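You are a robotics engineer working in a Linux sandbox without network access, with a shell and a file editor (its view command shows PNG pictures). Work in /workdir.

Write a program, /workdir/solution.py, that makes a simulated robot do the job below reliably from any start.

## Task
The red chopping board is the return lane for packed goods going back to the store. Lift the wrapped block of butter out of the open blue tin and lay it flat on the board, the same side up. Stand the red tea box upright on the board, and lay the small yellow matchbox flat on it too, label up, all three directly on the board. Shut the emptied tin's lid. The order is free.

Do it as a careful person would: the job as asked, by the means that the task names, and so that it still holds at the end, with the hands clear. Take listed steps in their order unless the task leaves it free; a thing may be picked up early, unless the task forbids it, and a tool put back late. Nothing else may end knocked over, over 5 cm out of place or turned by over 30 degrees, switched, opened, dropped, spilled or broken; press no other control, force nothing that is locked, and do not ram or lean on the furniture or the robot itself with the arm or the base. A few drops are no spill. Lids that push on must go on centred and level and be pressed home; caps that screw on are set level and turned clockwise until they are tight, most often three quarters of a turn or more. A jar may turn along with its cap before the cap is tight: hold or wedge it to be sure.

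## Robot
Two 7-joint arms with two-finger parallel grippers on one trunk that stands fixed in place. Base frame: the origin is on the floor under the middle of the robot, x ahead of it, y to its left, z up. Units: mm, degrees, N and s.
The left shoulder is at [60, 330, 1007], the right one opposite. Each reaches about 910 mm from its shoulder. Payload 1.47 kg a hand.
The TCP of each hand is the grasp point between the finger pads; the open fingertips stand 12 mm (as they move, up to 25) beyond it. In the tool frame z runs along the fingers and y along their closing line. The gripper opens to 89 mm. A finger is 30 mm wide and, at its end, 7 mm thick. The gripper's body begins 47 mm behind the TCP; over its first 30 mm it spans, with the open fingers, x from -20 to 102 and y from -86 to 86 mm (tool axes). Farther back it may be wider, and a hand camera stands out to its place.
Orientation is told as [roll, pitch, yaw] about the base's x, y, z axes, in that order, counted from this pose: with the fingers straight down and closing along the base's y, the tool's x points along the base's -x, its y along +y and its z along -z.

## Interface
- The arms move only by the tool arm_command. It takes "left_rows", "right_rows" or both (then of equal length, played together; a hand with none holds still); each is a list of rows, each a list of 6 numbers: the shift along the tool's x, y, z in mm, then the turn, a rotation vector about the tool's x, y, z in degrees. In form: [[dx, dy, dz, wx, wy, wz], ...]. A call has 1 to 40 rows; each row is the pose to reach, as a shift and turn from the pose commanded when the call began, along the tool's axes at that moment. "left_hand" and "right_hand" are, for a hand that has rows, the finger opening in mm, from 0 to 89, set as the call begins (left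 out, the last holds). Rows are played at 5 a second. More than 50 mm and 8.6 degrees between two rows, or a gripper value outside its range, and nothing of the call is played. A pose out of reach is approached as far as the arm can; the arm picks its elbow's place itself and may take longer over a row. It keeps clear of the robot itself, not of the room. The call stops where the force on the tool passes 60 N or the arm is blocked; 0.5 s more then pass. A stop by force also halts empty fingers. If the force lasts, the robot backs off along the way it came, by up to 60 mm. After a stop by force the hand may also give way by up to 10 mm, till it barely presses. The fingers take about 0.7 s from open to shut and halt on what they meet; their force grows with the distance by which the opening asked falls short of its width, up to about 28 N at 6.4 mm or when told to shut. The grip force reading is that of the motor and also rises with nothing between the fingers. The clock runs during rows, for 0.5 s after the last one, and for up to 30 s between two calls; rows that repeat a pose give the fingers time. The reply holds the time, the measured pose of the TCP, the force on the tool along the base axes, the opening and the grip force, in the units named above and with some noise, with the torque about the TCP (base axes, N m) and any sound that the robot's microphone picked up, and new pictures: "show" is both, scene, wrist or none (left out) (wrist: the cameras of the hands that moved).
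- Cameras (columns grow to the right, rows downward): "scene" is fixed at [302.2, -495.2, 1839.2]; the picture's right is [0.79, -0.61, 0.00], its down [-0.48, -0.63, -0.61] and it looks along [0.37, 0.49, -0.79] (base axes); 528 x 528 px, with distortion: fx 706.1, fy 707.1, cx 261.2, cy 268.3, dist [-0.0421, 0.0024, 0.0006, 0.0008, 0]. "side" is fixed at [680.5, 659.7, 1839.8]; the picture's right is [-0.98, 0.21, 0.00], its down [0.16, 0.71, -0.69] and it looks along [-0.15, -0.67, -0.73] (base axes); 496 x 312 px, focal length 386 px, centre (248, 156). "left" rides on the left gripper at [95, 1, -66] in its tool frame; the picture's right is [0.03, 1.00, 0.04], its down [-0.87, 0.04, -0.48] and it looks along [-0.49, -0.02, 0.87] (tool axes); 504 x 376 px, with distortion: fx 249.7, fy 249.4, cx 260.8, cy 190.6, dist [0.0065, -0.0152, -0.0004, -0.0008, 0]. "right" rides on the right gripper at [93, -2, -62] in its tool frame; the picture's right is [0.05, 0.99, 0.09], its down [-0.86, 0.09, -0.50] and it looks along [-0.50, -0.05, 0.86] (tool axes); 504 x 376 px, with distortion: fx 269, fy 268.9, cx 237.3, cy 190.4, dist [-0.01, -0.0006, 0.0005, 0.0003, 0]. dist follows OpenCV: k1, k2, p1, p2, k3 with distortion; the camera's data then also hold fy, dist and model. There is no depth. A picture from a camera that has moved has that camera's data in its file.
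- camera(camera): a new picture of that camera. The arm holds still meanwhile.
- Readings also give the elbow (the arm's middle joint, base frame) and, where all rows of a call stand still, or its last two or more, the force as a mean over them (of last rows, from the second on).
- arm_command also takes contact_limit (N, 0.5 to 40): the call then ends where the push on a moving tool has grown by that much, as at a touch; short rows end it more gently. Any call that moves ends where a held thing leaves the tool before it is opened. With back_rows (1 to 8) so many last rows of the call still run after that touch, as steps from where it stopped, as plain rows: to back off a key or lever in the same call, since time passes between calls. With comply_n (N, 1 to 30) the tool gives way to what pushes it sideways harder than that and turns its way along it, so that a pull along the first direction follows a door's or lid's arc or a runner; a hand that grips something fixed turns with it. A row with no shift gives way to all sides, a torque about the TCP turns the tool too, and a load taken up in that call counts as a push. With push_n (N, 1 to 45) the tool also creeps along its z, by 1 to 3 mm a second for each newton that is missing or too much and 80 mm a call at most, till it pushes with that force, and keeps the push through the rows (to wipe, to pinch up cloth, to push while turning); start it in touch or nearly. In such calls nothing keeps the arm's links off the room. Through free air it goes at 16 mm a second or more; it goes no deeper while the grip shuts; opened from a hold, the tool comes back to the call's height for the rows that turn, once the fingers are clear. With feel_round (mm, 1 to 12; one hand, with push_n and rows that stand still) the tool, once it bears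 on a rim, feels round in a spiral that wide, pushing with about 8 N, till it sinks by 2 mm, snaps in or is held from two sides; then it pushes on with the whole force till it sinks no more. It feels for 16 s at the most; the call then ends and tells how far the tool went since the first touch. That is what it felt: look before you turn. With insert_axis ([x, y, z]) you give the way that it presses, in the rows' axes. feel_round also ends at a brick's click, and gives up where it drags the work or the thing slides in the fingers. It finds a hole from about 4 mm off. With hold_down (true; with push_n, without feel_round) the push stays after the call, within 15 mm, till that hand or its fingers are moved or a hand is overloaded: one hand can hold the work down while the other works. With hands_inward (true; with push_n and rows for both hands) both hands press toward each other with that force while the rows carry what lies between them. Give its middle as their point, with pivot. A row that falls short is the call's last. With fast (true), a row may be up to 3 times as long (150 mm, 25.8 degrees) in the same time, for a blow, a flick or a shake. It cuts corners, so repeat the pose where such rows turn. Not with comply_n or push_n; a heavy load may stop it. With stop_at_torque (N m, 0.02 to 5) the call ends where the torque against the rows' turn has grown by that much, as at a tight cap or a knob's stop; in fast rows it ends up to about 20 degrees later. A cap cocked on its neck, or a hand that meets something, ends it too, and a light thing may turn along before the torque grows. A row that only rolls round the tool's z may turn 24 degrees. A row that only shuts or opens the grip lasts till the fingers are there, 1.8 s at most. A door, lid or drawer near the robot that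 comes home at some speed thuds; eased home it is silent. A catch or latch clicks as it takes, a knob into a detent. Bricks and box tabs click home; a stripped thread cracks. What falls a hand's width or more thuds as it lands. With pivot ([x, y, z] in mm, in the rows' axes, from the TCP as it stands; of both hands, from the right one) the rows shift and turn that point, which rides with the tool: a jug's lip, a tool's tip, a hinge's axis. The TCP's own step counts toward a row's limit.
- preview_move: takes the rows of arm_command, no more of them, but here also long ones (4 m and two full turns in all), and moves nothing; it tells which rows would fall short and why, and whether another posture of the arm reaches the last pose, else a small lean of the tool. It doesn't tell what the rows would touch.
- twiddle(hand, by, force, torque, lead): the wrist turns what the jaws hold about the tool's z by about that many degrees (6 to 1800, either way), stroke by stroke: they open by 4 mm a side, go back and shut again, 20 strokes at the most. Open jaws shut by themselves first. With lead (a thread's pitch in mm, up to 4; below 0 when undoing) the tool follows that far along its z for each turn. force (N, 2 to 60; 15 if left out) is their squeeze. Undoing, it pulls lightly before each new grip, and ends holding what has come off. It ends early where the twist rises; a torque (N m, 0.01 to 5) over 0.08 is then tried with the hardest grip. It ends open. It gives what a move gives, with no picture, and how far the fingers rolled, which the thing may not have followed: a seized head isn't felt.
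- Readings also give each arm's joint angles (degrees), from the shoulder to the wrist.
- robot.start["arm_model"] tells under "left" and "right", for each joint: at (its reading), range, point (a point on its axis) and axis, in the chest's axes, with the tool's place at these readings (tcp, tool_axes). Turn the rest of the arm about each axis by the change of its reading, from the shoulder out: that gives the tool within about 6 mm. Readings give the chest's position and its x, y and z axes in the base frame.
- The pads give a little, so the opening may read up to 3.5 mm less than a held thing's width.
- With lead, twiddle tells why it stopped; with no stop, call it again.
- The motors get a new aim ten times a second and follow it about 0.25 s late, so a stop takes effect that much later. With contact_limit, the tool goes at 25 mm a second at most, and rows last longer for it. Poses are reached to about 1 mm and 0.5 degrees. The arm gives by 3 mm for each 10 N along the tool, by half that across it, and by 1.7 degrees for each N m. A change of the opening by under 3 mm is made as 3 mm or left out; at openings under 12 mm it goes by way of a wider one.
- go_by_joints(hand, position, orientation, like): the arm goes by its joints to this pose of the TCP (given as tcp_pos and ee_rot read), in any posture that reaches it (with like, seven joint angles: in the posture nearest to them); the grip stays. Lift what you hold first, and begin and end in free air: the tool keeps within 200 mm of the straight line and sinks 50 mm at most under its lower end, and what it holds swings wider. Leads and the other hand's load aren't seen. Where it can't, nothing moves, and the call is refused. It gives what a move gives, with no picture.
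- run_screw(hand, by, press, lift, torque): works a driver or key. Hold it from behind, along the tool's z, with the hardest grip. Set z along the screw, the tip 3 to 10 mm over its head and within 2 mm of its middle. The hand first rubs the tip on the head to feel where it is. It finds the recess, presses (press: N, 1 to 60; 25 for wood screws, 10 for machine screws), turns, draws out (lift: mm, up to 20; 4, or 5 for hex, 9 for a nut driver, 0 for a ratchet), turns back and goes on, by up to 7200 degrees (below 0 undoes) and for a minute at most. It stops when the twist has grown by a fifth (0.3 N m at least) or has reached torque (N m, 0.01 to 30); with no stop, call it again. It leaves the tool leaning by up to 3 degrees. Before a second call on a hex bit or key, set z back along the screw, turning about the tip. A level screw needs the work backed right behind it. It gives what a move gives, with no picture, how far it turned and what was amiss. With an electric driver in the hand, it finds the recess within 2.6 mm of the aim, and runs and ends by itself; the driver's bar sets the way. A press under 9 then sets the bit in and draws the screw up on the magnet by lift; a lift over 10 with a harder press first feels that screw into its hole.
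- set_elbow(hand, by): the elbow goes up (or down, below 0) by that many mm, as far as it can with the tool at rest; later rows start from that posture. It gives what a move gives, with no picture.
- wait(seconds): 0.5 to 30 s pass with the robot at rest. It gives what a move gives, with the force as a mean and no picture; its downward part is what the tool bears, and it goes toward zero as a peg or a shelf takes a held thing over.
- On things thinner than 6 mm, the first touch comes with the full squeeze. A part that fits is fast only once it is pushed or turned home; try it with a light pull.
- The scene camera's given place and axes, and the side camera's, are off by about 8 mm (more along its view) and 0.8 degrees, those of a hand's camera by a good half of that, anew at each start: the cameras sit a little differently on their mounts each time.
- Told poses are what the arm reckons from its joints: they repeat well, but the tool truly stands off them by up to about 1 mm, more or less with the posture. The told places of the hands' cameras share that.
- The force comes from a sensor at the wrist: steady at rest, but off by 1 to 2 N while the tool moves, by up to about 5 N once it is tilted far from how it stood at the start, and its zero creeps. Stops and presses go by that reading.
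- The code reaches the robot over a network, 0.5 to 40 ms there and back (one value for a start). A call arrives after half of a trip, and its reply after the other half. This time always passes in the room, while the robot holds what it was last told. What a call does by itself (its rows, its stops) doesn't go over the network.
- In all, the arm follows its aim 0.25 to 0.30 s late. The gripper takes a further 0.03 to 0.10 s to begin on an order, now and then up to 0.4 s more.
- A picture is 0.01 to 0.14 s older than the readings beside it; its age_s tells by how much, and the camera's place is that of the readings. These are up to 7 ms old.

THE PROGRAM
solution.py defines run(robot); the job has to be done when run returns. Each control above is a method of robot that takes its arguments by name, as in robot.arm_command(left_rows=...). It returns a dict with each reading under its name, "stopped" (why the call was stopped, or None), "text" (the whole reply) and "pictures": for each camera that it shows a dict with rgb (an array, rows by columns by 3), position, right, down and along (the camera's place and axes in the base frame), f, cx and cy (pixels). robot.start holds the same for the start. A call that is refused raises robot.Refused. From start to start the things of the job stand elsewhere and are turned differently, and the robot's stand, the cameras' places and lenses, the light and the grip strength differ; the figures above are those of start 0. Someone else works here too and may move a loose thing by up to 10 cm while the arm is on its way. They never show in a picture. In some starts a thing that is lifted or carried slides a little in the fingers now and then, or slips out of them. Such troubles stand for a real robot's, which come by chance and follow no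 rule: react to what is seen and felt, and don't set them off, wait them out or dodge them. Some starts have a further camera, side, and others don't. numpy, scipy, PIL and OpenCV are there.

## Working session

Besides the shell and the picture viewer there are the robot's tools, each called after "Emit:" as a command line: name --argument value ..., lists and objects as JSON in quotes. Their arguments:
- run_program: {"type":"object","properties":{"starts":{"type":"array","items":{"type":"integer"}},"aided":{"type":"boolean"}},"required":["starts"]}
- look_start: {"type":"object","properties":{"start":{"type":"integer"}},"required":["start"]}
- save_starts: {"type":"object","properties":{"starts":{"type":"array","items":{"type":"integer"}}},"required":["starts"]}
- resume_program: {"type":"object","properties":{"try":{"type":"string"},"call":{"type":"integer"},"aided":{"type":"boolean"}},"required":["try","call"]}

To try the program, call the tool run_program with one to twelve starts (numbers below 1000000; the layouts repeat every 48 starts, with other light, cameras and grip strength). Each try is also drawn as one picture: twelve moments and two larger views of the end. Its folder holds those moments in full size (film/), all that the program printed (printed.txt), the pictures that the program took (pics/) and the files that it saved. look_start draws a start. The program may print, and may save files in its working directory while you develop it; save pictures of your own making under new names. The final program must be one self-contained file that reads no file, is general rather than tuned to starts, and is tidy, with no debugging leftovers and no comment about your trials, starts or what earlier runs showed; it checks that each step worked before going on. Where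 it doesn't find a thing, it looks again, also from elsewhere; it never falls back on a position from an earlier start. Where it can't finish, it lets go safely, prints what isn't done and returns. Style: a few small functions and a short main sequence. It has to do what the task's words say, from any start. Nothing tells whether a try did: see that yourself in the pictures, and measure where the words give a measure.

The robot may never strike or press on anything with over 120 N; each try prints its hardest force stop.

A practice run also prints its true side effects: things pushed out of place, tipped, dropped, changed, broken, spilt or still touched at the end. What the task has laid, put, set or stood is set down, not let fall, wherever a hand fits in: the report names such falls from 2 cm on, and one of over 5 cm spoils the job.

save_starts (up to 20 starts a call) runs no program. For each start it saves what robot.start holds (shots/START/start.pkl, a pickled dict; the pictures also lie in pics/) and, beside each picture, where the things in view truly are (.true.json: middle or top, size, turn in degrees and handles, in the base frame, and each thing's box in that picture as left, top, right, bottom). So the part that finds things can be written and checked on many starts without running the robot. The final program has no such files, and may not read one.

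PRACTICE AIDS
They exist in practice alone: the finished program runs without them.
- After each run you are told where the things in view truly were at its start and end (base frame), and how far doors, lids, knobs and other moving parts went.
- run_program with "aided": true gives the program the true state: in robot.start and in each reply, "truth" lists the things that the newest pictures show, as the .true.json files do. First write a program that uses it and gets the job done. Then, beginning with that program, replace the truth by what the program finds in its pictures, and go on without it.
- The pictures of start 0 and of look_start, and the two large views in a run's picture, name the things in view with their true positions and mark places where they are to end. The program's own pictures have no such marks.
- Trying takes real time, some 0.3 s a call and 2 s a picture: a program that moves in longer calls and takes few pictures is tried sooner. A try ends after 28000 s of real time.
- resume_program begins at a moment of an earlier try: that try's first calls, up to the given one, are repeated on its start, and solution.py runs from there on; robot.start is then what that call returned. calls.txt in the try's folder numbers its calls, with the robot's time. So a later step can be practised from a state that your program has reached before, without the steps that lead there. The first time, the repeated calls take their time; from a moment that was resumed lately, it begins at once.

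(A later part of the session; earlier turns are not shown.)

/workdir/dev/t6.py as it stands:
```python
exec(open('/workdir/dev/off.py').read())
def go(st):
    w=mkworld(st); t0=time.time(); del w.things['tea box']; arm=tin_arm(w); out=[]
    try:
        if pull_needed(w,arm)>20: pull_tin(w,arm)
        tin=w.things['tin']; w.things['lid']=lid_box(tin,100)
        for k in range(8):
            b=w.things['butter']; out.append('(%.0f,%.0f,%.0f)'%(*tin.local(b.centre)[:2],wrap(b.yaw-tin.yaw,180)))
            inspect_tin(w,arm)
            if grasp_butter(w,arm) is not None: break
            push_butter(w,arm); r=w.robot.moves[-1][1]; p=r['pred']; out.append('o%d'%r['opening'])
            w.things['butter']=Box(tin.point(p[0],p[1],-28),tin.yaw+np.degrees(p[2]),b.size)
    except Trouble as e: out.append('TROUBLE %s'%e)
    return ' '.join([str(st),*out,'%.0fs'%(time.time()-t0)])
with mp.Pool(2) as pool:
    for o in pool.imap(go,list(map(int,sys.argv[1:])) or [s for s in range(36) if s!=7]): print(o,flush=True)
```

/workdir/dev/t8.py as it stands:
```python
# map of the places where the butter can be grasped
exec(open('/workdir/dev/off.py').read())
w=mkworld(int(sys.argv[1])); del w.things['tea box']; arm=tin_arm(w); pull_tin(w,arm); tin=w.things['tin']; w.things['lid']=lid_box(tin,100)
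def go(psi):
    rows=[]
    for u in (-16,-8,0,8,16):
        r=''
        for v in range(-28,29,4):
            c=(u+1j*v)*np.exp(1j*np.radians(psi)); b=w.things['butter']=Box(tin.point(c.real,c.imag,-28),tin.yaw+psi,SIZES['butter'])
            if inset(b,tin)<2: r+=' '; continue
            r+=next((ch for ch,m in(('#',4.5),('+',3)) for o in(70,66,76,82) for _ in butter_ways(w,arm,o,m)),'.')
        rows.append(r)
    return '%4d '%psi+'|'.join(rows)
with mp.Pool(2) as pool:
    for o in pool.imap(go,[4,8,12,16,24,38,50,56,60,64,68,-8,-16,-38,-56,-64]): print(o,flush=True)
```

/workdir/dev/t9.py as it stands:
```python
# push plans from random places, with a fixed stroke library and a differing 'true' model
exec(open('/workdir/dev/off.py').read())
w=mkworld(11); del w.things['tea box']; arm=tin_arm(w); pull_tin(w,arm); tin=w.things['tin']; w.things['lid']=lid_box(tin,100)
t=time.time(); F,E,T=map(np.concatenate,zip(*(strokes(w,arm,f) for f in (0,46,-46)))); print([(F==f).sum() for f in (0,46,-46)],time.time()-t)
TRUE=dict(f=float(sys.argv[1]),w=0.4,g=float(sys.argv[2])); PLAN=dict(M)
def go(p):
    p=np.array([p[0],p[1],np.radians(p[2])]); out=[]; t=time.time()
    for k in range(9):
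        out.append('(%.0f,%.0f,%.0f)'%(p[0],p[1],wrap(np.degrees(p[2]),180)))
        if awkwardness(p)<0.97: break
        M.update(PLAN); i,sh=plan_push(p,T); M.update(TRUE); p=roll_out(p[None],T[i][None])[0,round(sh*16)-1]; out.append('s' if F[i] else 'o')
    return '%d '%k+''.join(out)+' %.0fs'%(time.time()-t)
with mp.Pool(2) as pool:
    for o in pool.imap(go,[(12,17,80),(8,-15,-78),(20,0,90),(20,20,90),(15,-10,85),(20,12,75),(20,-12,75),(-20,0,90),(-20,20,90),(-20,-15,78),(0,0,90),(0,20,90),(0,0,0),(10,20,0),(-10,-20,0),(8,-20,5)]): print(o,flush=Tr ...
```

```bash
cd /workdir/dev && cat off.py | head -50; sed -i 's/pull_tin(w,arm)/w.tin_home=w.things["tin"]; drag_tin(w,arm,work_place(w,arm))/' t8.py t9.py t6.py; time python t8.py 11; time python t9.py 0.5 54
```

```text
import os; os.environ["OMP_NUM_THREADS"]=os.environ["OPENBLAS_NUM_THREADS"]="1"
import sys,time,multiprocessing as mp; sys.path.insert(0,'/workdir/dev')
from truth import *
src=''.join(open('/workdir/src/'+f).read() for f in ('a_geo.py','b_see.py','c_arm.py','b_world.py','d_carry.py','e_tin.py','f_butter.py','g_main.py'))
open('/tmp/all.py','w').write(src)
exec(compile(src,'/tmp/all.py','exec')); exec(open('/workdir/dev/aid.py').read())
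cv2.setNumThreads(1)
def say(*a): pass
class FArm(Arm):
    pose=None
    def command(s,poses,**o):
        s.pose=poses[-1].copy(); s.world.rows+=len(poses)
    def feel(s,goal,limit=3):
        d=20 if s.load is not None else 0
        s.pose=shifted(goal,UP*d); return d
    def read(s,k): return {'grip_width':s.opening+2,'gripper_force':10,'ft_force':np.zeros(3)}[k]
    def look(s): return None
def mkworld(s):
    class R: pass
    r=R(); r.start=load(s); r.Refused=KeyError; r.start['truth']=list(truth(s).values()); spy=Spy(r); w=World(spy)
    for n in ('board','tin','lid','butter','tea box','matchbox','cup'):
        if spy.box(n) is not None: w.things[n]=spy.box(n)
    b=w.things['board']; b.yaw=w.things['tin'].yaw+wrap(b.yaw-w.things['tin'].yaw,180)
    w.counter=b.centre[2]-6; w.rows=0; poses=[a.pose for a in w.arms]
    w.arms=[FArm(w,'left'),FArm(w,'right')]
    for a,p in zip(w.arms,poses): a.pose=p
    w.locate=lambda *a:0; w.views=[View(p) for p in r.start['pictures'].values()]; w.locate_all(); w.views=[]
    return w
   4                |...............|...............|...............|               
   8                |...........    |...............|    ...........|               
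  12                |........       |.......+.......|       ........|               
  16                |.....++        | ...++++++.... |        .......|               
  24                | ...++#        |    +#####+    |        +++... |               
  38     .          |   #####       |     #####     |       ####+   |          .    
  50       +        |   ######      |    ######+    |      ####++   |        +      
  56       +.       |   ++++#++     |    +++#+++    |     ++#+++.   |       .+      
  60       +..      |   .++++++     |   .++++++..   |     .++++..   |      ...      
  64        ...     |  ....+++..    |   ....++...   |    ...++....  |     ...       
  68       .....    |  ..........   |  ...........  |   ..........  |    .....      
  -8                |    ...........|...............|...........    |               
 -16                |        ++.....| ....++++++... |.......        |               
 -38           .    |       #####   |     #####     |   +####       |    .          
 -56        .+      |     ++#++++   |    +++#+++    |   .+++#++     |      +.       
 -64      ...       |    ..+++....  |   ...++....   |  ....++...    |       ...     
[np.int64(1050), np.int64(661), np.int64(666)] 2.57841420173645
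8 (12,17,80)s(22,9,75)o(22,14,74)o(25,11,78)o(26,17,79)o(28,14,83)o(26,18,80)o(30,15,83)o(28,19,82)o 2s
2 (8,-15,-78)o(-7,-15,-63)o(3,-6,-59) 1s
8 (20,0,-90)o(28,3,81)o(28,8,82)o(29,13,83)o(28,17,82)o(31,15,86)o(29,20,84)o(33,16,87)o(32,20,87)o 1s
8 (20,20,-90)o(28,18,-81)o(25,21,-86)o(28,18,-81)o(25,21,-85)o(28,18,-81)o(24,21,-85)o(28,18,-81)o(24,21,-85)o 1s
8 (15,-10,85)o(25,-7,77)s(25,-3,79)o(27,2,81)o(28,7,82)o(29,13,83)o(28,17,82)o(31,15,86)o(29,19,83)o 1s
8 (20,12,75)o(21,17,73)o(24,13,77)o(26,17,78)o(28,15,82)o(27,19,81)o(31,16,85)o(31,20,85)o(34,18,89)o 1s
8 (20,-12,75)o(23,-8,76)s(24,-4,78)s(26,1,79)o(27,6,81)o(28,13,82)o(27,17,81)o(30,15,85)o(28,19,83)o 1s
7 (-20,0,-90)s(-3,3,79)o(10,-8,71)o(17,-8,65)s(16,0,64)o(16,4,65)o(15,14,62)o(1,16,49) 2s
3 (-20,20,-90)s(-0,17,-74)o(-18,11,-67)o(0,17,-52) 1s
2 (-20,-15,78)s(-7,-15,66)o(7,-16,52) 1s
8 (0,0,-90)o(13,6,82)s(21,-0,76)o(24,4,77)o(24,9,76)o(24,14,76)o(26,11,80)o(26,16,79)o(28,13,83)o 2s
8 (0,20,-90)s(5,18,-85)o(17,14,-75)o(21,13,-71)s(22,9,-75)s(21,-4,-72)o(22,-8,-74)o(19,-13,-70)o(22,-8,-74)o 2s
4 (0,0,0)s(-2,18,-16)s(-1,7,-9)o(-3,-11,-14)s(2,7,-28) 1s
3 (10,20,0)s(10,11,5)s(8,5,11)s(5,-11,27) 1s
5 (-10,-20,0)s(-4,-8,1)s(0,-20,12)s(5,-5,9)o(9,9,7)s(6,-10,25) 1s
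8 (8,-20,5)s(6,-27,12)s(5,-31,16)s(9,-25,11)s(12,-14,-2)o(11,-4,-3)s(5,14,-22)s(5,18,-26)s(6,14,-21)s 2s
real	1m42.699s
user	3m18.502s
sys	0m0.098s

real	0m14.799s
user	0m25.001s
sys	0m0.116s
```

```bash
cd /workdir && ls -lt dev | head -100; ls runs | tr '\n' ' '; ls *.md notes* 2>/dev/null
```

```text
total 11392
-rw-r--r-- 1 agent agent     972 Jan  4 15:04 t6.py
-rw-r--r-- 1 agent agent    1188 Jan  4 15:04 t9.py
-rw-r--r-- 1 agent agent     864 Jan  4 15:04 t8.py
-rw-r--r-- 1 agent agent   56755 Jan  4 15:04 clean.py
-rw-r--r-- 1 agent agent     591 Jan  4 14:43 x5.py
-rw-r--r-- 1 agent agent    1052 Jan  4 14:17 x4.py
-rw-r--r-- 1 agent agent     999 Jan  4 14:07 x3.py
-rw-r--r-- 1 agent agent      79 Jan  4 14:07 x3a.py
-rw-r--r-- 1 agent agent 1510649 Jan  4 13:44 m0.png
-rw-r--r-- 1 agent agent     383 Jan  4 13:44 mv.py
-rw-r--r-- 1 agent agent    2055 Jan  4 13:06 w1.py
drwxr-xr-x 2 agent agent    4096 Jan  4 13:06 src_old4
-rw-r--r-- 1 agent agent     617 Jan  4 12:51 x2.py
-rw-r--r-- 1 agent agent     905 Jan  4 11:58 xw.py
-rw-r--r-- 1 agent agent     629 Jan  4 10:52 pp.py
-rw-r--r-- 1 agent agent    1979 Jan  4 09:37 data.py
-rw-r--r-- 1 agent agent    1977 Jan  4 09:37 aid.py
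drwxr-xr-x 2 agent agent    4096 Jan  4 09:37 src_old3
-rw-r--r-- 1 agent agent    1337 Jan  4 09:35 t3.py
-rw-r--r-- 1 agent agent     756 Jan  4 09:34 t7.py
-rw-r--r-- 1 agent agent    1488 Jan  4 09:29 off.py
-rw-r--r-- 1 agent agent     240 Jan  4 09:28 v11.py
-rw-r--r-- 1 agent agent     421 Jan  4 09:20 x1.py
-rwxr-xr-x 1 agent agent     275 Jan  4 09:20 aided.sh
drwxr-xr-x 2 agent agent    4096 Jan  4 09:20 src_old2
-rw-r--r-- 1 agent agent     561 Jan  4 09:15 v10.py
-rw-r--r-- 1 agent agent    1561 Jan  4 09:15 v9.py
-rw-r--r-- 1 agent agent    1759 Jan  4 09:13 v8.py
-rw-r--r-- 1 agent agent     827 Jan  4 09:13 v7.py
-rw-r--r-- 1 agent agent    1042 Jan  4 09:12 v6.py
-rw-r--r-- 1 agent agent     553 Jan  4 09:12 v5.py
-rw-r--r-- 1 agent agent    1780 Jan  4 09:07 v3.py
-rw-r--r-- 1 agent agent     610 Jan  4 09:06 v4.py
-rw-r--r-- 1 agent agent    1392 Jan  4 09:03 v2.py
-rw-r--r-- 1 agent agent     623 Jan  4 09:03 v1.py
-rw-r--r-- 1 agent agent 4624363 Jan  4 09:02 m1.png
-rw-r--r-- 1 agent agent     391 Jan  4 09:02 v0.py
-rw-r--r-- 1 agent agent  858781 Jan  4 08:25 a.png
-rw-r--r-- 1 agent agent     271 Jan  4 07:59 logs.py
-rw-r--r-- 1 agent agent    2250 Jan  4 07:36 w0.py
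-rw-r--r-- 1 agent agent     265 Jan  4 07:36 t5.py
-rw-r--r-- 1 agent agent     631 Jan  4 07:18 t4.py
-rw-r--r-- 1 agent agent     194 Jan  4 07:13 sub.py
drwxr-xr-x 2 agent agent    4096 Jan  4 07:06 src_old1
-rw-r--r-- 1 agent agent     585 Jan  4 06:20 t2.py
-rw-r--r-- 1 agent agent     437 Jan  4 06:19 t1.py
-rw-r--r-- 1 agent agent    5170 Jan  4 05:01 g4.py
-rw-r--r-- 1 agent agent     967 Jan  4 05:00 g3.py
-rw-r--r-- 1 agent agent     541 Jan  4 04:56 e9.py
-rw-r--r-- 1 agent agent    3514 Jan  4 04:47 e8.py
-rw-r--r-- 1 agent agent    1418 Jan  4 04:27 g2.py
-rw-r--r-- 1 agent agent     862 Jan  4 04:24 g1.py
-rw-r--r-- 1 agent agent    1309 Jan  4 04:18 stats.py
-rw-r--r-- 1 agent agent     931 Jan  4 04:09 e7.py
-rw-r--r-- 1 agent agent    2584 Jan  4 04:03 e6.py
-rw-r--r-- 1 agent agent    2436 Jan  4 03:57 e5.py
-rw-r--r-- 1 agent agent    1701 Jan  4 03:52 e4.py
-rwxr-xr-x 1 agent agent      91 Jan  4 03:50 out.sh
-rw-r--r-- 1 agent agent    1784 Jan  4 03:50 e3.py
-rw-r--r-- 1 agent agent    1439 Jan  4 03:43 e2.py
-rw-r--r-- 1 agent agent    3091 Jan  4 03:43 lib.py
-rw-r--r-- 1 agent agent     262 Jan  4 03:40 show.py
-rw-r--r-- 1 agent agent    1240 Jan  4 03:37 e1.py
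-rw-r--r-- 1 agent agent    1336 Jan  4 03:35 cam.py
-rw-r--r-- 1 agent agent     277 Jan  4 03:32 truth.py
-rw-r--r-- 1 agent agent 4351023 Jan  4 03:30 m2.png
-rw-r--r-- 1 agent agent     824 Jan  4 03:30 mont.py
003_start0 004_start0 005_start0 006_start20 006_start3 007_start20 007_start3 008_start31 009_start11 010_start25 011_start25 012_start0 012_start10 012_start23 012_start27 013_start10 013_start11 014_start10 014_start11 015_start10 015_start11 016_start11 016_start14 016_start19 016_start20 016_start27 016_start3 016_start34 016_start8 017_start27 018_start0 019_start0 020_start0 021_start0 022_start0 023_start0 024_start1 024_start10 024_start11 024_start19 024_start2 024_start31 025_start1 026_start1 027_start1 028_start20 028_start25 028_start27 029_start0 030_start27 031_start19 031_start2 032_start11 032_start2 032_start31 032_start35 033_start31 034_start31 035_start31 036_start31 037_start31 038_start31 039_start35 040_start35 041_start35 042_start11 042_start2 042_start31 042_start35 043_start35 044_start35 045_start35 046_start35 047_start35 048_start35 049_start11 
```

```bash
cd /workdir && for f in e4 e5 e6 e7 e8 e9 stats; do echo "#### $f"; cat dev/$f.py; done; for d in 007_start20 007_start3 008_start31 009_start11 010_start25 011_start25; do echo "## $d"; head -c 1500 runs/$d/printed.txt; done
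```

```text
#### e4
def rel(h):
    c,n,a,yaw=tin(h); b=h.T('butter'); d=np.array(b['centre'])-c
    print('      butter in tin %.0f %.0f z %.0f yaw %.0f tilt %s'%(d@n,d@a,b['centre'][2],(b['yaw']-yaw+90)%180-90,b['tilt']),'tin',c,'%.1f'%yaw,'lid',h.T('pantry tin lid')['now'], len(h.r['truth']))
def run(robot):
    h=H(robot,'right'); c,n,a,yaw=tin(h)
    like=[10,20,0,80,0,120,0]
    h.go(c-n*150+Z*150,frame(yaw,30),like=like); h.st(); print(h.r['right_joint angles'])
    h.move(c-n*65+Z*65,frame(yaw,30)); h.st(); h.pic('look'); rel(h); h.pic('s','side')
    c,n,a,yaw=tin(h); b=h.T('butter'); d=np.array(b['centre'])-c
    # front-wall straddle, push the left end
    R=frame(yaw,0,90); h.move(c-n*60+Z*45,R,w=44,turn=8)
    p=c+n*(-62+3-22)+a*(d@a+40)
    h.move(p+Z*35,R); h.move(p+Z*(-60-7+23.5),R,step=5,contact_limit=2); h.st('down')
    if h.r['stopped']: return
    h.move(h.p-Z*8,R,step=1,contact_limit=1.5); h.st('bottom'); print(h.p[2]-c[2]); h.move(p+Z*(-60-7+23.5),R,step=3)
    for k in range(4):
        h.move(h.p+n*9,R,step=3,hold=1); h.st('push'); rel(h)
    h.move(h.p-n*10); h.move(h.p+Z*80)
    h.move(c-n*65+Z*65,frame(yaw,30)); h.st(); h.pic('look'); h.pic('s','side'); rel(h)
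    # back push, right end
    c,n,a,yaw=tin(h); b=h.T('butter'); d=np.array(b['centre'])-c
    R=frame(yaw,25,90); h.move(c-n*40+Z*50,R,w=0,turn=8)
    tip=c+n*44+a*(d@a-38)-Z*64; p=tip-25*R[:,2]
    h.move(p-R[:,2]*80,R); h.move(p,R,step=5,contact_limit=2); h.st('down')
    if h.r['stopped']: return
    for k in range(5):
        h.move(h.p-n*8,R,step=3,hold=1); h.st('push'); rel(h)
    h.move(h.p+n*8); h.move(h.p+Z*80)
    h.move(c-n*65+Z*65,frame(yaw,30)); h.st(); h.pic('look'); h.pic('s','side'); rel(h)
#### e5
def run(robot):
    h=H(robot,'right'); c,n,a,yaw=tin(h)
    like=[10,20,0,80,0,120,0]
    b=h.T('butter'); bp=np.array(b['centre']); by=(b['yaw']-yaw+90)%180-90+yaw
    h.go(c-n*150+Z*150,frame(yaw,30),like=like)
    h.move(c-n*65+Z*65,frame(yaw,30)); h.pic('look')
    h.move(c-n*40+Z*45,frame(yaw,0,90 if by>yaw else -90),w=66); R=frame(by,0,180)
    h.move(bp*[1,1,0]+Z*(c[2]+35),R); h.wait(); h.st(); print(h.r['right_joint angles']); h.pic('s','side')
    h.move(bp+Z*(18-14+20.5),R,step=5,contact_limit=2); h.st('down'); h.pic('in')
    for w in (58,55,52,49): h.grip(w); h.st('grip %d'%w)
    h.move(h.p+Z*30,R,step=6,hold=3); h.st('lift'); h.pic('s','side');h.tr('butter')
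    h.move(h.p+Z*80,Rot.from_rotvec(-15*a,degrees=True).as_matrix()@R,step=10,hold=3); h.st('lift'); h.tr('butter')
    h.move(h.p-n*150,R,step=15,hold=3); h.st('out');  h.move(h.p-Z*85,R,step=15,hold=3); h.st()
    h.move(h.p-Z*40,R,step=3,contact_limit=1.5); h.st('set'); h.wait(); h.st(); h.grip(70); h.move(h.p+Z*120)
    h.pic('s','side'); h.tr('butter','pantry tin')
    h.move(h.p,frame(by,0,90 if by>yaw else -90),w=0); R=frame(yaw,50);h.move(h.p+Z*110,R); tip=lambda q:q-25*R[:,2]
    h.move(tip(lidpt(h,105,138,0)+Z*25),R); h.st(); h.pic('s','side')
    q=lidpt(h,105,135,0)+Z*14; h.move(tip(q+R[:,2]*26),R,step=4,contact_limit=2); h.st('hook'); h.pic('s','side')
    for an in (95,85,75,65,55,45,35,25,15):
        q=lidpt(h,an,132,0); h.move(tip(q+R[:,2]*20+R[:,0]*17),R,step=5,hold=2); h.st('lid %d'%an); h.tr('pantry tin lid')
    h.move(h.p-Z*50,R,step=3,contact_limit=4); h.st('press'); h.tr('pantry tin lid'); h.move(h.p+Z*60-n*60); h.pic('shut'); h.pic('s','side')
    h.move(h.p+Z*100-n*200)
    g=H(robot,'left'); g.r=h.r; g.K.update(h.K); g.log=h.log
    for name,dz,ws,w0 in (('tea box',60-35+18,(72,70,67,63,0),89),('matchbox',-8+4+23.5,(40,38,35,31,0),56)):
        t=g.T(name); p=np.array(t['centre']); y=(t['yaw']+90)%180-90; R=frame(y,20); p=p+Z*dz
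        g.go(p*[1,1,0]+Z*1200-[100,0,0],frame(0,30),like=[10,20,0,80,0,120,0]) if name=='tea box' else g.move(g.p+Z*50)
        g.move(p*[1,1,0]+Z*(p[2]+100)-[50,0,0],frame(0,30),w=89); g.pic(name)
        g.move(p+Z*70,R,w=w0); g.pic(name); g.move(p,R,step=5,contact_limit=2); g.st('down')
        for w in ws: g.grip(w); g.st('grip %d'%w)
        g.move(p+Z*30,R,step=6,hold=3); g.st('lift'); g.move(p-Z*10,R,step=3,contact_limit=1.5); g.st('set'); g.grip(w0); g.move(p+Z*70)
#### e6
def run(robot):
    h=H(robot,'right'); c,n,a,yaw=tin(h)
    like=[10,20,0,80,0,120,0]
    b=h.T('butter'); bp=np.array(b['centre']); by=(b['yaw']-yaw+90)%180-90+yaw
    h.go(c-n*150+Z*150,frame(yaw,30),like=like)
    h.move(c-n*65+Z*65,frame(yaw,30)); h.pic('look')
    h.move(c-n*40+Z*45,frame(yaw,0,90 if by>yaw else -90),w=66); R=frame(by,0,180)
    h.move(bp*[1,1,0]+Z*(c[2]+35),R); h.wait(); h.st(); print(h.r['right_joint angles']); h.pic('s','side')
    h.move(bp+Z*(18-14+20.5),R,step=5,contact_limit=2); h.st('down'); h.pic('in')
    for w in (56,52,48.5,45,40,0): h.grip(w); h.st('grip %d'%w)
    h.move(h.p+Z*30,R,step=6,hold=3); h.st('lift'); h.pic('s','side');h.tr('butter')
    h.move(h.p+Z*80,Rot.from_rotvec(-15*a,degrees=True).as_matrix()@R,step=10,hold=3); h.st('lift'); h.tr('butter')
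    h.move(h.p-n*150,R,step=15,hold=3); h.st('out');  h.move(h.p-Z*85,R,step=15,hold=3); h.st()
    h.move(h.p-Z*40,R,step=3,contact_limit=1.5); h.st('set'); h.wait(); h.st(); h.grip(70); h.move(h.p+Z*120)
    h.pic('s','side'); h.tr('butter','pantry tin')
    h.move(h.p,frame(by,0,90 if by>yaw else -90),w=0); R=frame(yaw,50);h.move(h.p+Z*110,R); tip=lambda q:q-25*R[:,2]
    corner=lambda q:q-25*R[:,2]+15*R[:,0]
    h.pic('s','scene')
    q=lidpt(h,105,135,0)+R[:,2]*25
    h.move(corner(q+Z*45),R); h.move(corner(q+Z*5),R,step=4,contact_limit=2); h.st('hook'); h.pic('s','side')
    for an in (95,85,75,65,55,45,35,25,15):
        q=lidpt(h,an,132,0); h.move(corner(q+R[:,2]*(25 if an>50 else 15)),R,step=5,hold=2); h.st('lid %d'%an); h.tr('pantry tin lid')
    h.move(h.p-Z*50,R,step=3,contact_limit=4); h.st('press'); h.tr('pantry tin lid'); h.move(h.p+Z*60-n*60); h.pic('shut'); h.pic('s','side')
    h.move(h.p+Z*100-n*200)
    g=H(robot,'left'); g.r=h.r; g.K.update(h.K); g.log=h.log
    for name,dz,ws,w0 in (('tea box',60-35+18,(72,70,67,63,0),89),('matchbox',-8+4+23.5,(40,38,35,31,0),56)):
        t=g.T(name); p=np.array(t['centre']); y=(t['yaw']+90)%180-90; R=frame(y,20); p=p+Z*dz
        g.go(p*[1,1,0]+Z*1200-[100,0,0],frame(0,30),like=[10,20,0,80,0,120,0]) if name=='tea box' else g.move(g.p+Z*50)
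        g.move(p*[1,1,0]+Z*(p[2]+100)-[50,0,0],frame(0,30),w=89); g.pic(name)
        g.move(p+Z*70,R,w=w0); g.pic(name,'scene'); t=g.T(name); p=np.array(t['centre'])+Z*dz; R=frame((t['yaw']+90)%180-90,20); g.move(p+Z*70,R); g.move(p,R,step=5,contact_limit=2); g.st('down')
        for w in ws: g.grip(w); g.st('grip %d'%w)
        g.move(p+Z*30,R,step=6,hold=3); g.st('lift'); g.move(p-Z*10,R,step=3,contact_limit=1.5); g.st('set'); g.grip(w0); g.move(p+Z*70)
#### e7
def run(robot):
    t=next(t for t in robot.start['truth'] if t['name']=='tea box'); hand='left' if t['centre'][1]>0 else 'right'
    g=H(robot,hand); p=np.array(t['centre']); y=(t['yaw']+90)%180-90; dz=60-35+18
    g.go(p*[1,1,0]+Z*1200-[100,0,0],frame(0,30),like=[10,20,0,80,0,120,0])
    g.move(p+Z*(dz+70),frame(y,20)); g.pic('a','scene');g.pic('a'); t=g.T('tea box'); p=np.array(t['centre'])+Z*dz; R=frame((t['yaw']+90)%180-90,20); g.move(p+Z*70,R)
    g.move(p,R,step=5,contact_limit=3); g.wait(); f0=g.r[hand+'_mean force'][2]
    for w in np.arange(69,62,-0.5):
        g.grip(76,2); g.grip(float(w),5); r=g.r; o=[w,r[hand+'_grip_width'],r[hand+'_gripper_force'],r.get('heard')]
        if w in (68,67): g.move(p+Z*6,R,step=3,hold=3); o+=['lift %.1f'%(g.r[hand+'_mean force'][2]-f0),g.r[hand+'_gripper_force']]; g.move(p,R,step=2)
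        print(*o,end=' | ')
        if r.get('heard'): break
    g.grip(89); g.move(p+Z*70)
#### e8
class View:
    def __init__(s,*a): pass
class World:
    def __init__(s,robot):
        s.robot=robot; s.readings=robot.start; s.things={n:robot.box(n) for n in ('board','tin','lid','butter','tea box','matchbox')}; s.counter=s.things['board'].centre[2]-6
    def update(s,name,views):
        if name=='tin':
            for n in ('tin','lid','butter'): s.things[n]=s.robot.box(n)
        else: s.things[name]=s.robot.box(name)
    def obstacles(s,*without):
        b=s.things['board']
        all_=dict(s.things,counter=Box(UP*(s.counter-500),0,(4000,4000,1000)),shelf=Box(b.point(260,0,SHELF+294),b.yaw,(600,1400,600)))
        return [v for k,v in all_.items() if k not in without]

def drag(w,arm,N,share,twist,wig,W=40):
    tin,b=w.things['tin'],w.things['butter']; psi=wrap(b.yaw-tin.yaw,180); turn=(np.copysign(40,psi)-psi)*twist
    if twist==.5: turn=np.copysign(20,turn)
    h,al=grid(range(0,360,10),(0,))
    goal=b.centre+(tin.centre-b.centre)*share
    if share==.5: goal=b.centre+(tin.centre-b.centre)/np.hypot(*(tin.centre-b.centre)[:2]+.01)*10
    a=tips_at(b.point(al,0,18),0,0,h,W); e=tips_at(np.r_[goal[:2],b.top]+0*a[:,:3],0,0,h+turn,W)
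    ways=np.stack([shifted(a,UP*85),a,e,shifted(e,UP*85)],1)
    way=approach(arm,ways,W,w.obstacles('butter'),2.5,abs(np.sin(np.radians(h-b.yaw)))*-5)
    arm.travel(way[0],w.obstacles()); arm.grip(W)
    left=arm.feel(shifted(way[1],-UP*6),limit=2.5)
    arm.command(np.array([arm.pose]*4),push_n=N)
    n=36 if wig else 12
    P=np.linspace(way[1],way[2],n+1)[1:]; P[:,2]=arm.pose[2]; ph=np.linspace(0,6*np.pi,n+1)[1:]; r=wig*np.minimum(1,3*np.abs(np.sin(ph/6)))
    P[:,0]+=r*np.cos(ph); P[:,1]+=r*np.sin(ph)
    st=arm.command(P,push_n=N); F=arm.read('ft_force'); T=arm.read('wrist_torque')[2]
    arm.rise(85); w.robot.fresh(); w.update('tin',0); t2,b2=w.things['tin'],w.things['butter']
    print('asked %.0fmm %.0fdeg: rel %.0fmm %.0fdeg tin %.0fmm %.0fdeg F %.1f/%.1f T %.2f'%(np.hypot(*(goal-b.centre)[:2]),turn,np.hypot(*(t2.local(b2.centre)-tin.local(b.centre))[:2]),wrap(b2.yaw-t2.yaw-psi,180),np.hypot(*(t2.centre-tin.centre)[:2]),t2.yaw-tin.yaw,np.hypot(*F[:2]),F[2],T),st or '')
def lift(w,arm):
    tin,b=w.things['tin'],w.things['butter']
    al,ac,t,fl=grid((-8,-4,0,4,8),(-3,0,3),(-12,-6,0,6,12),(0,180))
    P=tips_at(b.point(al,ac,18-14),0,0,b.yaw+fl+t,70)
    way=approach(arm,with_hover(P,85),70,w.obstacles(),2.5,abs(al)+abs(ac)+abs(t)/3)
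    arm.travel(way[0],w.obstacles()); arm.grip(70); left=arm.feel(way[1]); print('left %.1f'%left,arm.grip(49),arm.read('gripper_force'))
    arm.rise(125); p=arm.pose; p[:2]+=(direction(tin.yaw+90)*200-direction(tin.yaw)*60)[:2]
    if w.things['tea box'].distance(p[:3]-UP*100)<110: p=arm.pose; p[:2]+=(direction(tin.yaw-90)*180-direction(tin.yaw)*40)[:2]
    arm.move(p,speed=20); arm.feel(shifted(p,-UP*140)); arm.grip(70); arm.rise(100)
def run(robot):
    robot=Spy(robot); w=World(robot); arms=w.arms=[Arm(w,'left'),Arm(w,'right')]
    for a in arms: a.park()
    arm=min(arms,key=lambda a:np.linalg.norm(w.things['tin'].centre-a.shoulder))
    tea=w.things['tea box']
    try:
        if tea.distance(w.things['tin'].point(-160,np.array([-60,0,60]))).min()>25: pull_tin(w,arm)
        robot.fresh(); w.update('tin',0); robot.rel('pulled')
        if w.things['lid'].pitch<96: open_lid(w,arm); robot.fresh(); w.update('tin',0)
        drag(w,arm,7,.5,0,0); drag(w,arm,10,0,.5,0); drag(w,arm,7,1,1,4); robot.rel('end')
        lift(w,arm)
    except Trouble as e: print('trouble',e)
#### e9
def run(robot):
    robot=Spy(robot); w=World.__new__(World); w.robot=robot; w.readings=robot.start; arm=Arm(w,'right'); robot.fresh()
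    arm.command(np.array([arm.pose]*3)); f0=arm.read('mean force'); z0=arm.pose[2]-robot.K['butter']['centre'][2]
    for k in range(12):
        st=arm.command(np.array([shifted(arm.pose,UP*10)]*3)); b=robot.K['butter']
        print(k,'z',arm.pose[2],'rel',round(arm.pose[2]-b['centre'][2]-z0,1),b['tilt'],arm.read('grip_width'),arm.read('gripper_force'),arm.read('ft_force')-f0,st)
        if st: break
#### stats
import sys; sys.path.insert(0,'/workdir/dev')
from truth import *
np.set_printoptions(precision=0,suppress=True,linewidth=200)
def U(a): return np.array([np.cos(np.radians(a)),np.sin(np.radians(a)),0])
def wrap(a,m=360): return (a+m/2)%m-m/2
def layout(s):
    t=truth(s); L=t['pantry tin lid']; a=np.array(L['axis']); a/=np.linalg.norm(a); n=np.array([a[1],-a[0],0]); c=np.array(L['pivot'])-65*n; c[2]-=2
    return t,c,np.degrees(np.arctan2(n[1],n[0])),L['now']
if __name__=='__main__':
  for s in range(36):
    try: t,c,yaw,lid=layout(s); B=t['chopping board']
    except KeyError: print(s,'missing'); continue
    by=wrap(B['yaw'],180); n=U(by); a=U(by+90); F=lambda p:np.array([np.dot(p,n),np.dot(p,a)])
    sh=[np.array([60,330,0]),np.array([60,-330,0])]
    d=lambda p:[int(np.hypot(*(np.array(p)-q)[:2])) for q in sh]
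    b=np.array(B['centre']); corner=b-75*n-115*a
    bt=t.get('butter'); rel=np.array(bt['centre'])-c if bt else np.zeros(3)
    print('%2d by%4d tin%4d lid%4d'%(s,by,yaw-by,lid),'B',F(b),'T',F(c),'dT',d(c),'dC',d(corner),'tea',F(t['tea box']['centre']) if 'tea box' in t else '', 'mb',F(t['matchbox']['centre']) if 'matchbox' in t else '','cup',F(t['mate cup']['centre']) if 'mate cup' in t else '', 'bt',np.array([rel@U(yaw),rel@U(yaw+90),wrap(bt['yaw']-yaw,180)]) if bt else '')
## 007_start20
 t 5.3 p [ 640.1 -237.1 1180.2] [-0.1, 49.9, -175.1] F [-0.2, 0.2, -0.6] T [0.0, -0.08, -0.01] w 0.0 22.5 stop 
 t 7.5 p [ 683.4 -234.4 1137.6] [0.0, 50.2, -174.7] F [-0.17, 0.13, -0.26] T [0.0, -0.04, -0.02] w 0.0 22.8 stop 
open 94 t 9.1 p [ 690.8 -232.4 1137.1] [0.1, 49.8, -174.6] F [0.01, 0.03, -0.13] T [0.0, -0.02, -0.01] w 0.0 23.0 stop 
      
open 98 t 10.8 p [ 698.6 -232.9 1137.2] [0.0, 50.2, -174.8] F [0.06, 0.0, -0.08] T [0.01, -0.01, 0.0] w 0.0 23.2 stop 
      
open 102 t 12.6 p [ 707.  -231.5 1137.1] [0.0, 50.1, -175.3] F [-0.38, -0.02, -0.29] T [0.02, -0.08, 0.0] w 0.0 22.9 stop 
      
 t 18.6 p [ 618.6 -239.7 1119. ] [-0.1, 0.1, 45.0] F [-0.2, 0.0, -0.1] T [0.01, -0.04, 0.0] w 0.0 23.0 stop 
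 t 22.0 p [ 640.2 -231.3  982.4] [0.3, -0.2, 45.0] F [-0.13, -0.46, -0.16] T [0.07, -0.01, -0.01] w 45.6 0.1 stop 
       ('butter', [640.0, -231.0, 931.0], 135.0, 0) ('pantry tin lid', [713.0, -231.0, 1011.0], [-0.09, 1.0, 0.0], 100.9)
touch t 24.3 p [ 640.5 -231.   972.8] [0.3, -0.1, 45.0] F [-0.1, 0.1, -0.1] T [-0.01, -0.03, 0.0] w 45.6 0.0 stop stopped in row 9 (right hand): the force on the tool changed by as muc
drag3 t 26.2 p [ 645.3 -233.9  971.5] [0.2, -0.2, 45.0] F [-1.0, 0.3, 2.9] T [-0.04, -0.04, -0.02] w 45.6 0.1 stop 
       ('butter', [642.0, -232.0, 930.0], 135.0, 0) ('pantry tin lid', [713.0, -231.0, 1011.0], [-0.09, 1.0, 0.0], 100.9)
drag6 t 28.2 p [ 649.8 -236.8  971.3] [0.3, -0.2, 44.9] F [-1.8, 1.0, 5.9] T [-0.06, 0.08, -0.05] w 45.9 1.0 stop 
       ## 007_start3
 t 4.9 p [ 644.4 -317.3 1142.9] [-0.2, 49.7, -172.5] F [0.1, 1.5, -1.1] T [-0.13, -0.12, -0.15] w 0.0 23.0 stop 
 t 6.9 p [ 689.  -310.9 1115. ] [0.3, 50.2, -172.6] F [0.34, 1.34, -1.48] T [-0.1, -0.16, -0.13] w 0.0 22.5 stop 
open 82 t 9.0 p [ 707.5 -309.3 1120.5] [0.3, 50.2, -172.1] F [0.11, 1.62, -1.39] T [-0.14, -0.18, -0.18] w 0.0 22.9 stop 
      
open 92 t 11.2 p [ 726.7 -306.1 1123.7] [-0.7, 49.9, -172.9] F [-0.01, 1.65, -1.34] T [-0.14, -0.16, -0.19] w 0.0 22.8 stop 
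      
open 102 t 13.3 p [ 745.9 -303.7 1122.4] [0.3, 50.2, -172.5] F [0.22, 1.57, -1.35] T [-0.14, -0.15, -0.17] w 0.0 23.0 stop 
      
 t 18.3 p [ 657.4 -315.6 1105.2] [0.2, 0.0, -27.2] F [-0.3, 0.7, 0.5] T [-0.11, -0.04, 0.0] w 0.0 22.7 stop 
 t 21.6 p [ 681.7 -317.1  967.6] [-0.1, 0.0, -26.9] F [-0.01, 0.29, 0.41] T [-0.03, 0.01, 0.01] w 45.6 0.2 stop 
       ('butter', [682.0, -317.0, 917.0], -117.0, 0) ('pantry tin lid', [752.0, -303.0, 997.0], [-0.13, 0.99, 0.0], 101.1)
touch t 23.8 p [ 681.9 -316.8  958.5] [-0.1, 0.1, -26.9] F [-0.4, 0.3, 0.8] T [-0.06, -0.07, 0.01] w 45.6 0.0 stop stopped in row 8 (right hand): the force on the tool changed by as muc
drag3 t 25.8 p [ 686.  -312.3  957.3] [0.0, 0.0, -26.8] F [-0.8, 0.1, 2.5] T [0.01, -0.04, 0.03] w 45.6 0.0 stop 
       ('butter', [682.0, -317.0, 917.0], -117.0, 0) ('pantry tin lid', [752.0, -303.0, 997.0], [-0.13, 0.99, 0.0], 101.2)
drag6 t 27.7 p [ 690.3 -309.8  956.7] [-0.2, 0.0, -26.9] F [-2.8, -0.7, 6.0] T [-0.1, 0.04, 0.02] w 46.4 1.0 stop## 008_start31
 t 3.0 p [ 296.9 -522.9 1148.6] [0.1, 30.1, 124.1] F [0.1, -0.2, 0.2] T [0.04, 0.01, -0.01] w 88.7 0.0 stop 
[-31.8, -55.3, 0.8, 139.6, -12.4, 68.4, 26.6]
 t 4.3 p [ 343.6 -592.8 1065.1] [0.0, 30.1, 123.9] F [-0.2, 0.1, 0.4] T [0.01, -0.03, -0.01] w 88.7 0.1 stop 
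      butter in tin -19 5 z 921 yaw 89 tilt 0 tin [ 380.6 -647.1  999. ] -56.0 lid 79.7
[-115.7, -22.3, 61.2, 113.5, 19.5, 78.3, 175.3]
 t 10.8 p [ 370.9 -630.3 1043.7] [-0.4, -0.1, -55.8] F [0.2, -0.2, 0.1] T [0.02, 0.03, -0.01] w 0.0 16.3 stop 
w 0 z -10 [(np.float64(49.3), np.float64(0.0)), (np.float64(50.1), np.float64(0.0))] -9.100000000000023
w 0 z -20 [(np.float64(40.5), np.float64(0.0)), (np.float64(39.8), np.float64(0.0))] -20.5
w 0 z -30 [(np.float64(30.3), np.float64(0.0)), (np.float64(31.1), np.float64(0.0))] -30.0
w 30 z -25 [(np.float64(24.6), np.float64(0.0)), (np.float64(24.4), np.float64(0.0))] -25.5
w 30 z -33 [(np.float64(18.3), np.float64(0.0)), (np.float64(18.1), np.float64(0.0))] -33.299999999999955
      butter in tin -19 5 z 921 yaw 89 tilt 0 tin [ 380.6 -647.1  999. ] -56.0 lid 79.7
down t 50.9 p [ 372.8 -554.8 1034.8] [-0.1, -0.1, 34.0] F [0.1, 0.2, 0.7] T [0.01, 0.01, 0.0] w 44.0 0.6 stop stopped in row 1 (right hand): the force on the tool changed by as muc
bottom t 51.8 p [ 372.7 -555.  1035.2] [-0.1, -0.1, 34.0] F [0.0, 0.0, 0.8] T [0.01, -0.01, 0.0] w 44.0 0.0 stop stopped in row 2 (right hand): the force on the tool changed by as muc
36.200000000000045
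push t 54.2 p [ 377.  -561.8  99## 009_start11
 t 4.4 p [ 587.7 -203.8 1146.3] [-0.1, 29.9, 167.7] F [0.6, -1.2, -0.3] T [0.15, 0.07, 0.08] w 88.8 0.1 stop 
[60.0, -9.0, -37.6, 105.1, -25.4, 58.6, 42.7]
 t 5.9 p [ 671.5 -222.5 1060.3] [0.3, 30.0, 168.3] F [0.5, -1.3, -0.2] T [0.17, 0.05, 0.09] w 88.8 0.1 stop 
      butter in tin -16 -7 z 918 yaw 82 tilt 0 tin [ 734.4 -235.4  996. ] -12.1 lid 87.4 0
down t 13.7 p [ 662.3 -186.   953.8] [0.0, -0.1, 78.0] F [0.2, 0.0, 0.4] T [0.01, 0.03, 0.0] w 44.0 0.1 stop 
bottom t 15.5 p [ 662.9 -185.7  949.8] [-0.1, 0.0, 77.5] F [-0.3, 0.2, 1.0] T [-0.02, -0.01, 0.01] w 44.0 0.1 stop stopped in row 7 (right hand): the force on the tool changed by as muc
-46.200000000000045
push t 17.8 p [ 670.4 -188.2  952.3] [-0.1, -0.1, 78.0] F [0.0, 0.0, 0.1] T [0.01, 0.0, 0.0] w 44.0 0.0 stop 
      butter in tin -16 -7 z 918 yaw 82 tilt 0 tin [ 734.4 -235.4  996. ] -12.1 lid 87.4 13
push t 19.4 p [ 679.4 -190.   952.4] [-0.1, 0.0, 78.0] F [-0.4, -0.1, 0.1] T [0.0, 0.01, -0.01] w 43.5 0.1 stop 
      butter in tin -12 -8 z 918 yaw 79 tilt 0 tin [ 735.4 -235.4  996. ] -12.1 lid 87.4 13
push t 21.0 p [ 688.  -192.5  952.6] [-0.1, 0.0, 78.0] F [-0.4, -0.1, 0.0] T [0.01, 0.02, -0.02] w 43.5 0.1 stop 
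      butter in tin -7 -9 z 918 yaw 75 tilt 0 tin [ 737.4 -237.4  996. ] -12.1 lid 87.4 13
push t 22.5 p [ 696.3 -194.2  952.5] [0.4, -0.2, 78.0] F [-0.4, 0.3, 0.3] T [0.0, -0.02, 0.0] w 43.5 0.1 stop 
      butter in tin -2 -10 z 918 yaw 73 tilt 0 tin [ 739.6 -238.8  996. ] -12.7 lid 87.4 13
 t 28.0 p [ 6## 010_start25
 t 12.2 p [ 706.6 -289.3 1036. ] [-0.1, -0.2, -63.0] F [-0.06, -0.06, 0.11] T [0.01, 0.0, 0.0] w 66.0 0.0 stop 
[12.9, 42.2, -19.9, 46.8, 13.0, 92.7, -118.5]
down t 16.4 p [ 705.2 -290.   946.8] [0.0, 0.3, -63.0] F [0.3, 0.0, 0.0] T [0.01, 0.03, 0.01] w 66.0 0.2 stop 
grip 58 t 17.9 p [ 705.3 -290.   946.8] [0.0, 0.3, -63.0] F [0.18, -0.15, 0.11] T [0.01, 0.04, 0.01] w 58.1 0.1 stop 
grip 55 t 19.2 p [ 705.4 -289.9  946.9] [0.0, 0.3, -63.0] F [0.53, -0.01, 0.11] T [0.02, 0.0, 0.01] w 55.2 0.3 stop 
grip 52 t 20.6 p [ 705.3 -289.8  947.4] [-0.1, 0.3, -63.0] F [0.34, -0.04, 0.11] T [0.01, -0.01, 0.0] w 53.3 1.5 stop stopped in row 4 (right hand): the held thing left the tool; the comma
grip 49 t 22.4 p [ 705.3 -289.9  947.8] [0.0, 0.3, -63.0] F [0.2, 0.06, 0.43] T [0.04, -0.08, 0.03] w 50.4 6.8 stop 
lift t 24.6 p [ 705.3 -289.9  977.5] [0.0, 0.3, -63.0] F [0.13, 0.04, -3.66] T [0.0, 0.01, 0.0] w 50.4 6.5 stop 
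       ('butter', [705.0, -290.0, 953.0], 117.0, 0)
lift t 27.3 p [ 705.7 -289.3 1057.2] [10.1, -11.2, -64.0] F [-0.3, -0.1, -3.54] T [0.02, -0.02, 0.01] w 50.4 6.7 stop 
      
out t 30.4 p [ 564.1 -238.8 1056.8] [0.3, 0.1, -63.2] F [-0.05, -0.1, -3.69] T [0.05, 0.01, 0.0] w 50.4 6.2 stop 
 t 32.8 p [ 563.7 -238.9  972. ] [0.2, 0.1, -62.6] F [0.4, 0.01, -4.08] T [0.01, 0.03, 0.01] w 50.4 6.4 stop 
set t 35.6 p [ 564.3 -238.8  944. ] [-0.1, -0.3, -63.1] F [0.4, -0.5, -3.0] T [0.08, 0.03, 0.0] w 50.4 6.7 stop stopped in row 12 (right hand): the force on the tool changed b## 011_start25
 t 13.9 p [ 706.5 -289.4 1035.5] [0.0, 0.0, -62.9] F [0.2, -0.13, -0.07] T [0.01, 0.02, 0.01] w 66.0 0.0 stop 
[12.5, 42.3, -19.4, 46.4, 13.0, 92.9, -118.5]
down t 18.1 p [ 706.  -289.9  947.7] [-0.1, 0.1, -62.9] F [0.2, -0.1, 0.3] T [0.02, 0.02, 0.01] w 66.0 0.1 stop 
grip 56 t 19.6 p [ 706.  -290.   947.7] [-0.1, 0.1, -62.9] F [0.27, -0.03, 0.18] T [0.02, 0.06, 0.01] w 55.9 0.1 stop 
grip 52 t 21.1 p [ 706.  -290.   947.9] [-0.1, 0.1, -62.9] F [0.25, -0.09, 0.36] T [0.0, -0.03, 0.02] w 52.8 2.6 stop 
grip 48 t 22.7 p [ 706.  -290.   948.1] [-0.1, 0.1, -62.9] F [0.21, -0.06, 0.7] T [-0.09, 0.04, 0.04] w 50.4 9.8 stop 
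grip 45 t 24.2 p [ 706.1 -290.   948.4] [-0.1, 0.0, -62.9] F [0.01, -0.03, 0.8] T [-0.19, 0.02, 0.02] w 48.5 11.4 stop 
grip 40 t 26.0 p [ 706.1 -289.9  949. ] [-0.1, 0.0, -62.9] F [0.01, -0.06, 2.01] T [0.16, 0.01, 0.06] w 43.7 16.7 stop 
grip 0 t 27.9 p [ 706.  -289.9  949.5] [-0.1, 0.0, -62.9] F [-0.07, 0.03, 3.09] T [-0.14, -0.13, -0.03] w 39.6 22.5 stop 
lift t 30.2 p [ 706.3 -290.3  978. ] [0.1, 0.0, -62.9] F [0.01, 0.19, -3.68] T [-0.03, 0.0, 0.0] w 37.9 23.1 stop 
       ('butter', [706.0, -290.0, 951.0], 117.0, 0)
lift t 33.2 p [ 705.8 -290.1 1057.4] [10.3, -10.8, -64.3] F [-0.52, -0.16, -3.54] T [0.06, -0.07, 0.03] w 37.9 23.1 stop 
      
out t 36.3 p [ 564.7 -239.7 1057.2] [0.3, -0.1, -63.0] F [0.01, 0.02, -3.82] T [0.03, 0.03, 0.01] w 37.9 23.0 stop 
 t 38.6 p [ 564.4 -239.4  972.6] [-0.1, -0.1, -63.0] F [0.36, -0.03, -3.79] T [0.02, 0.03, 0.01] w 
```

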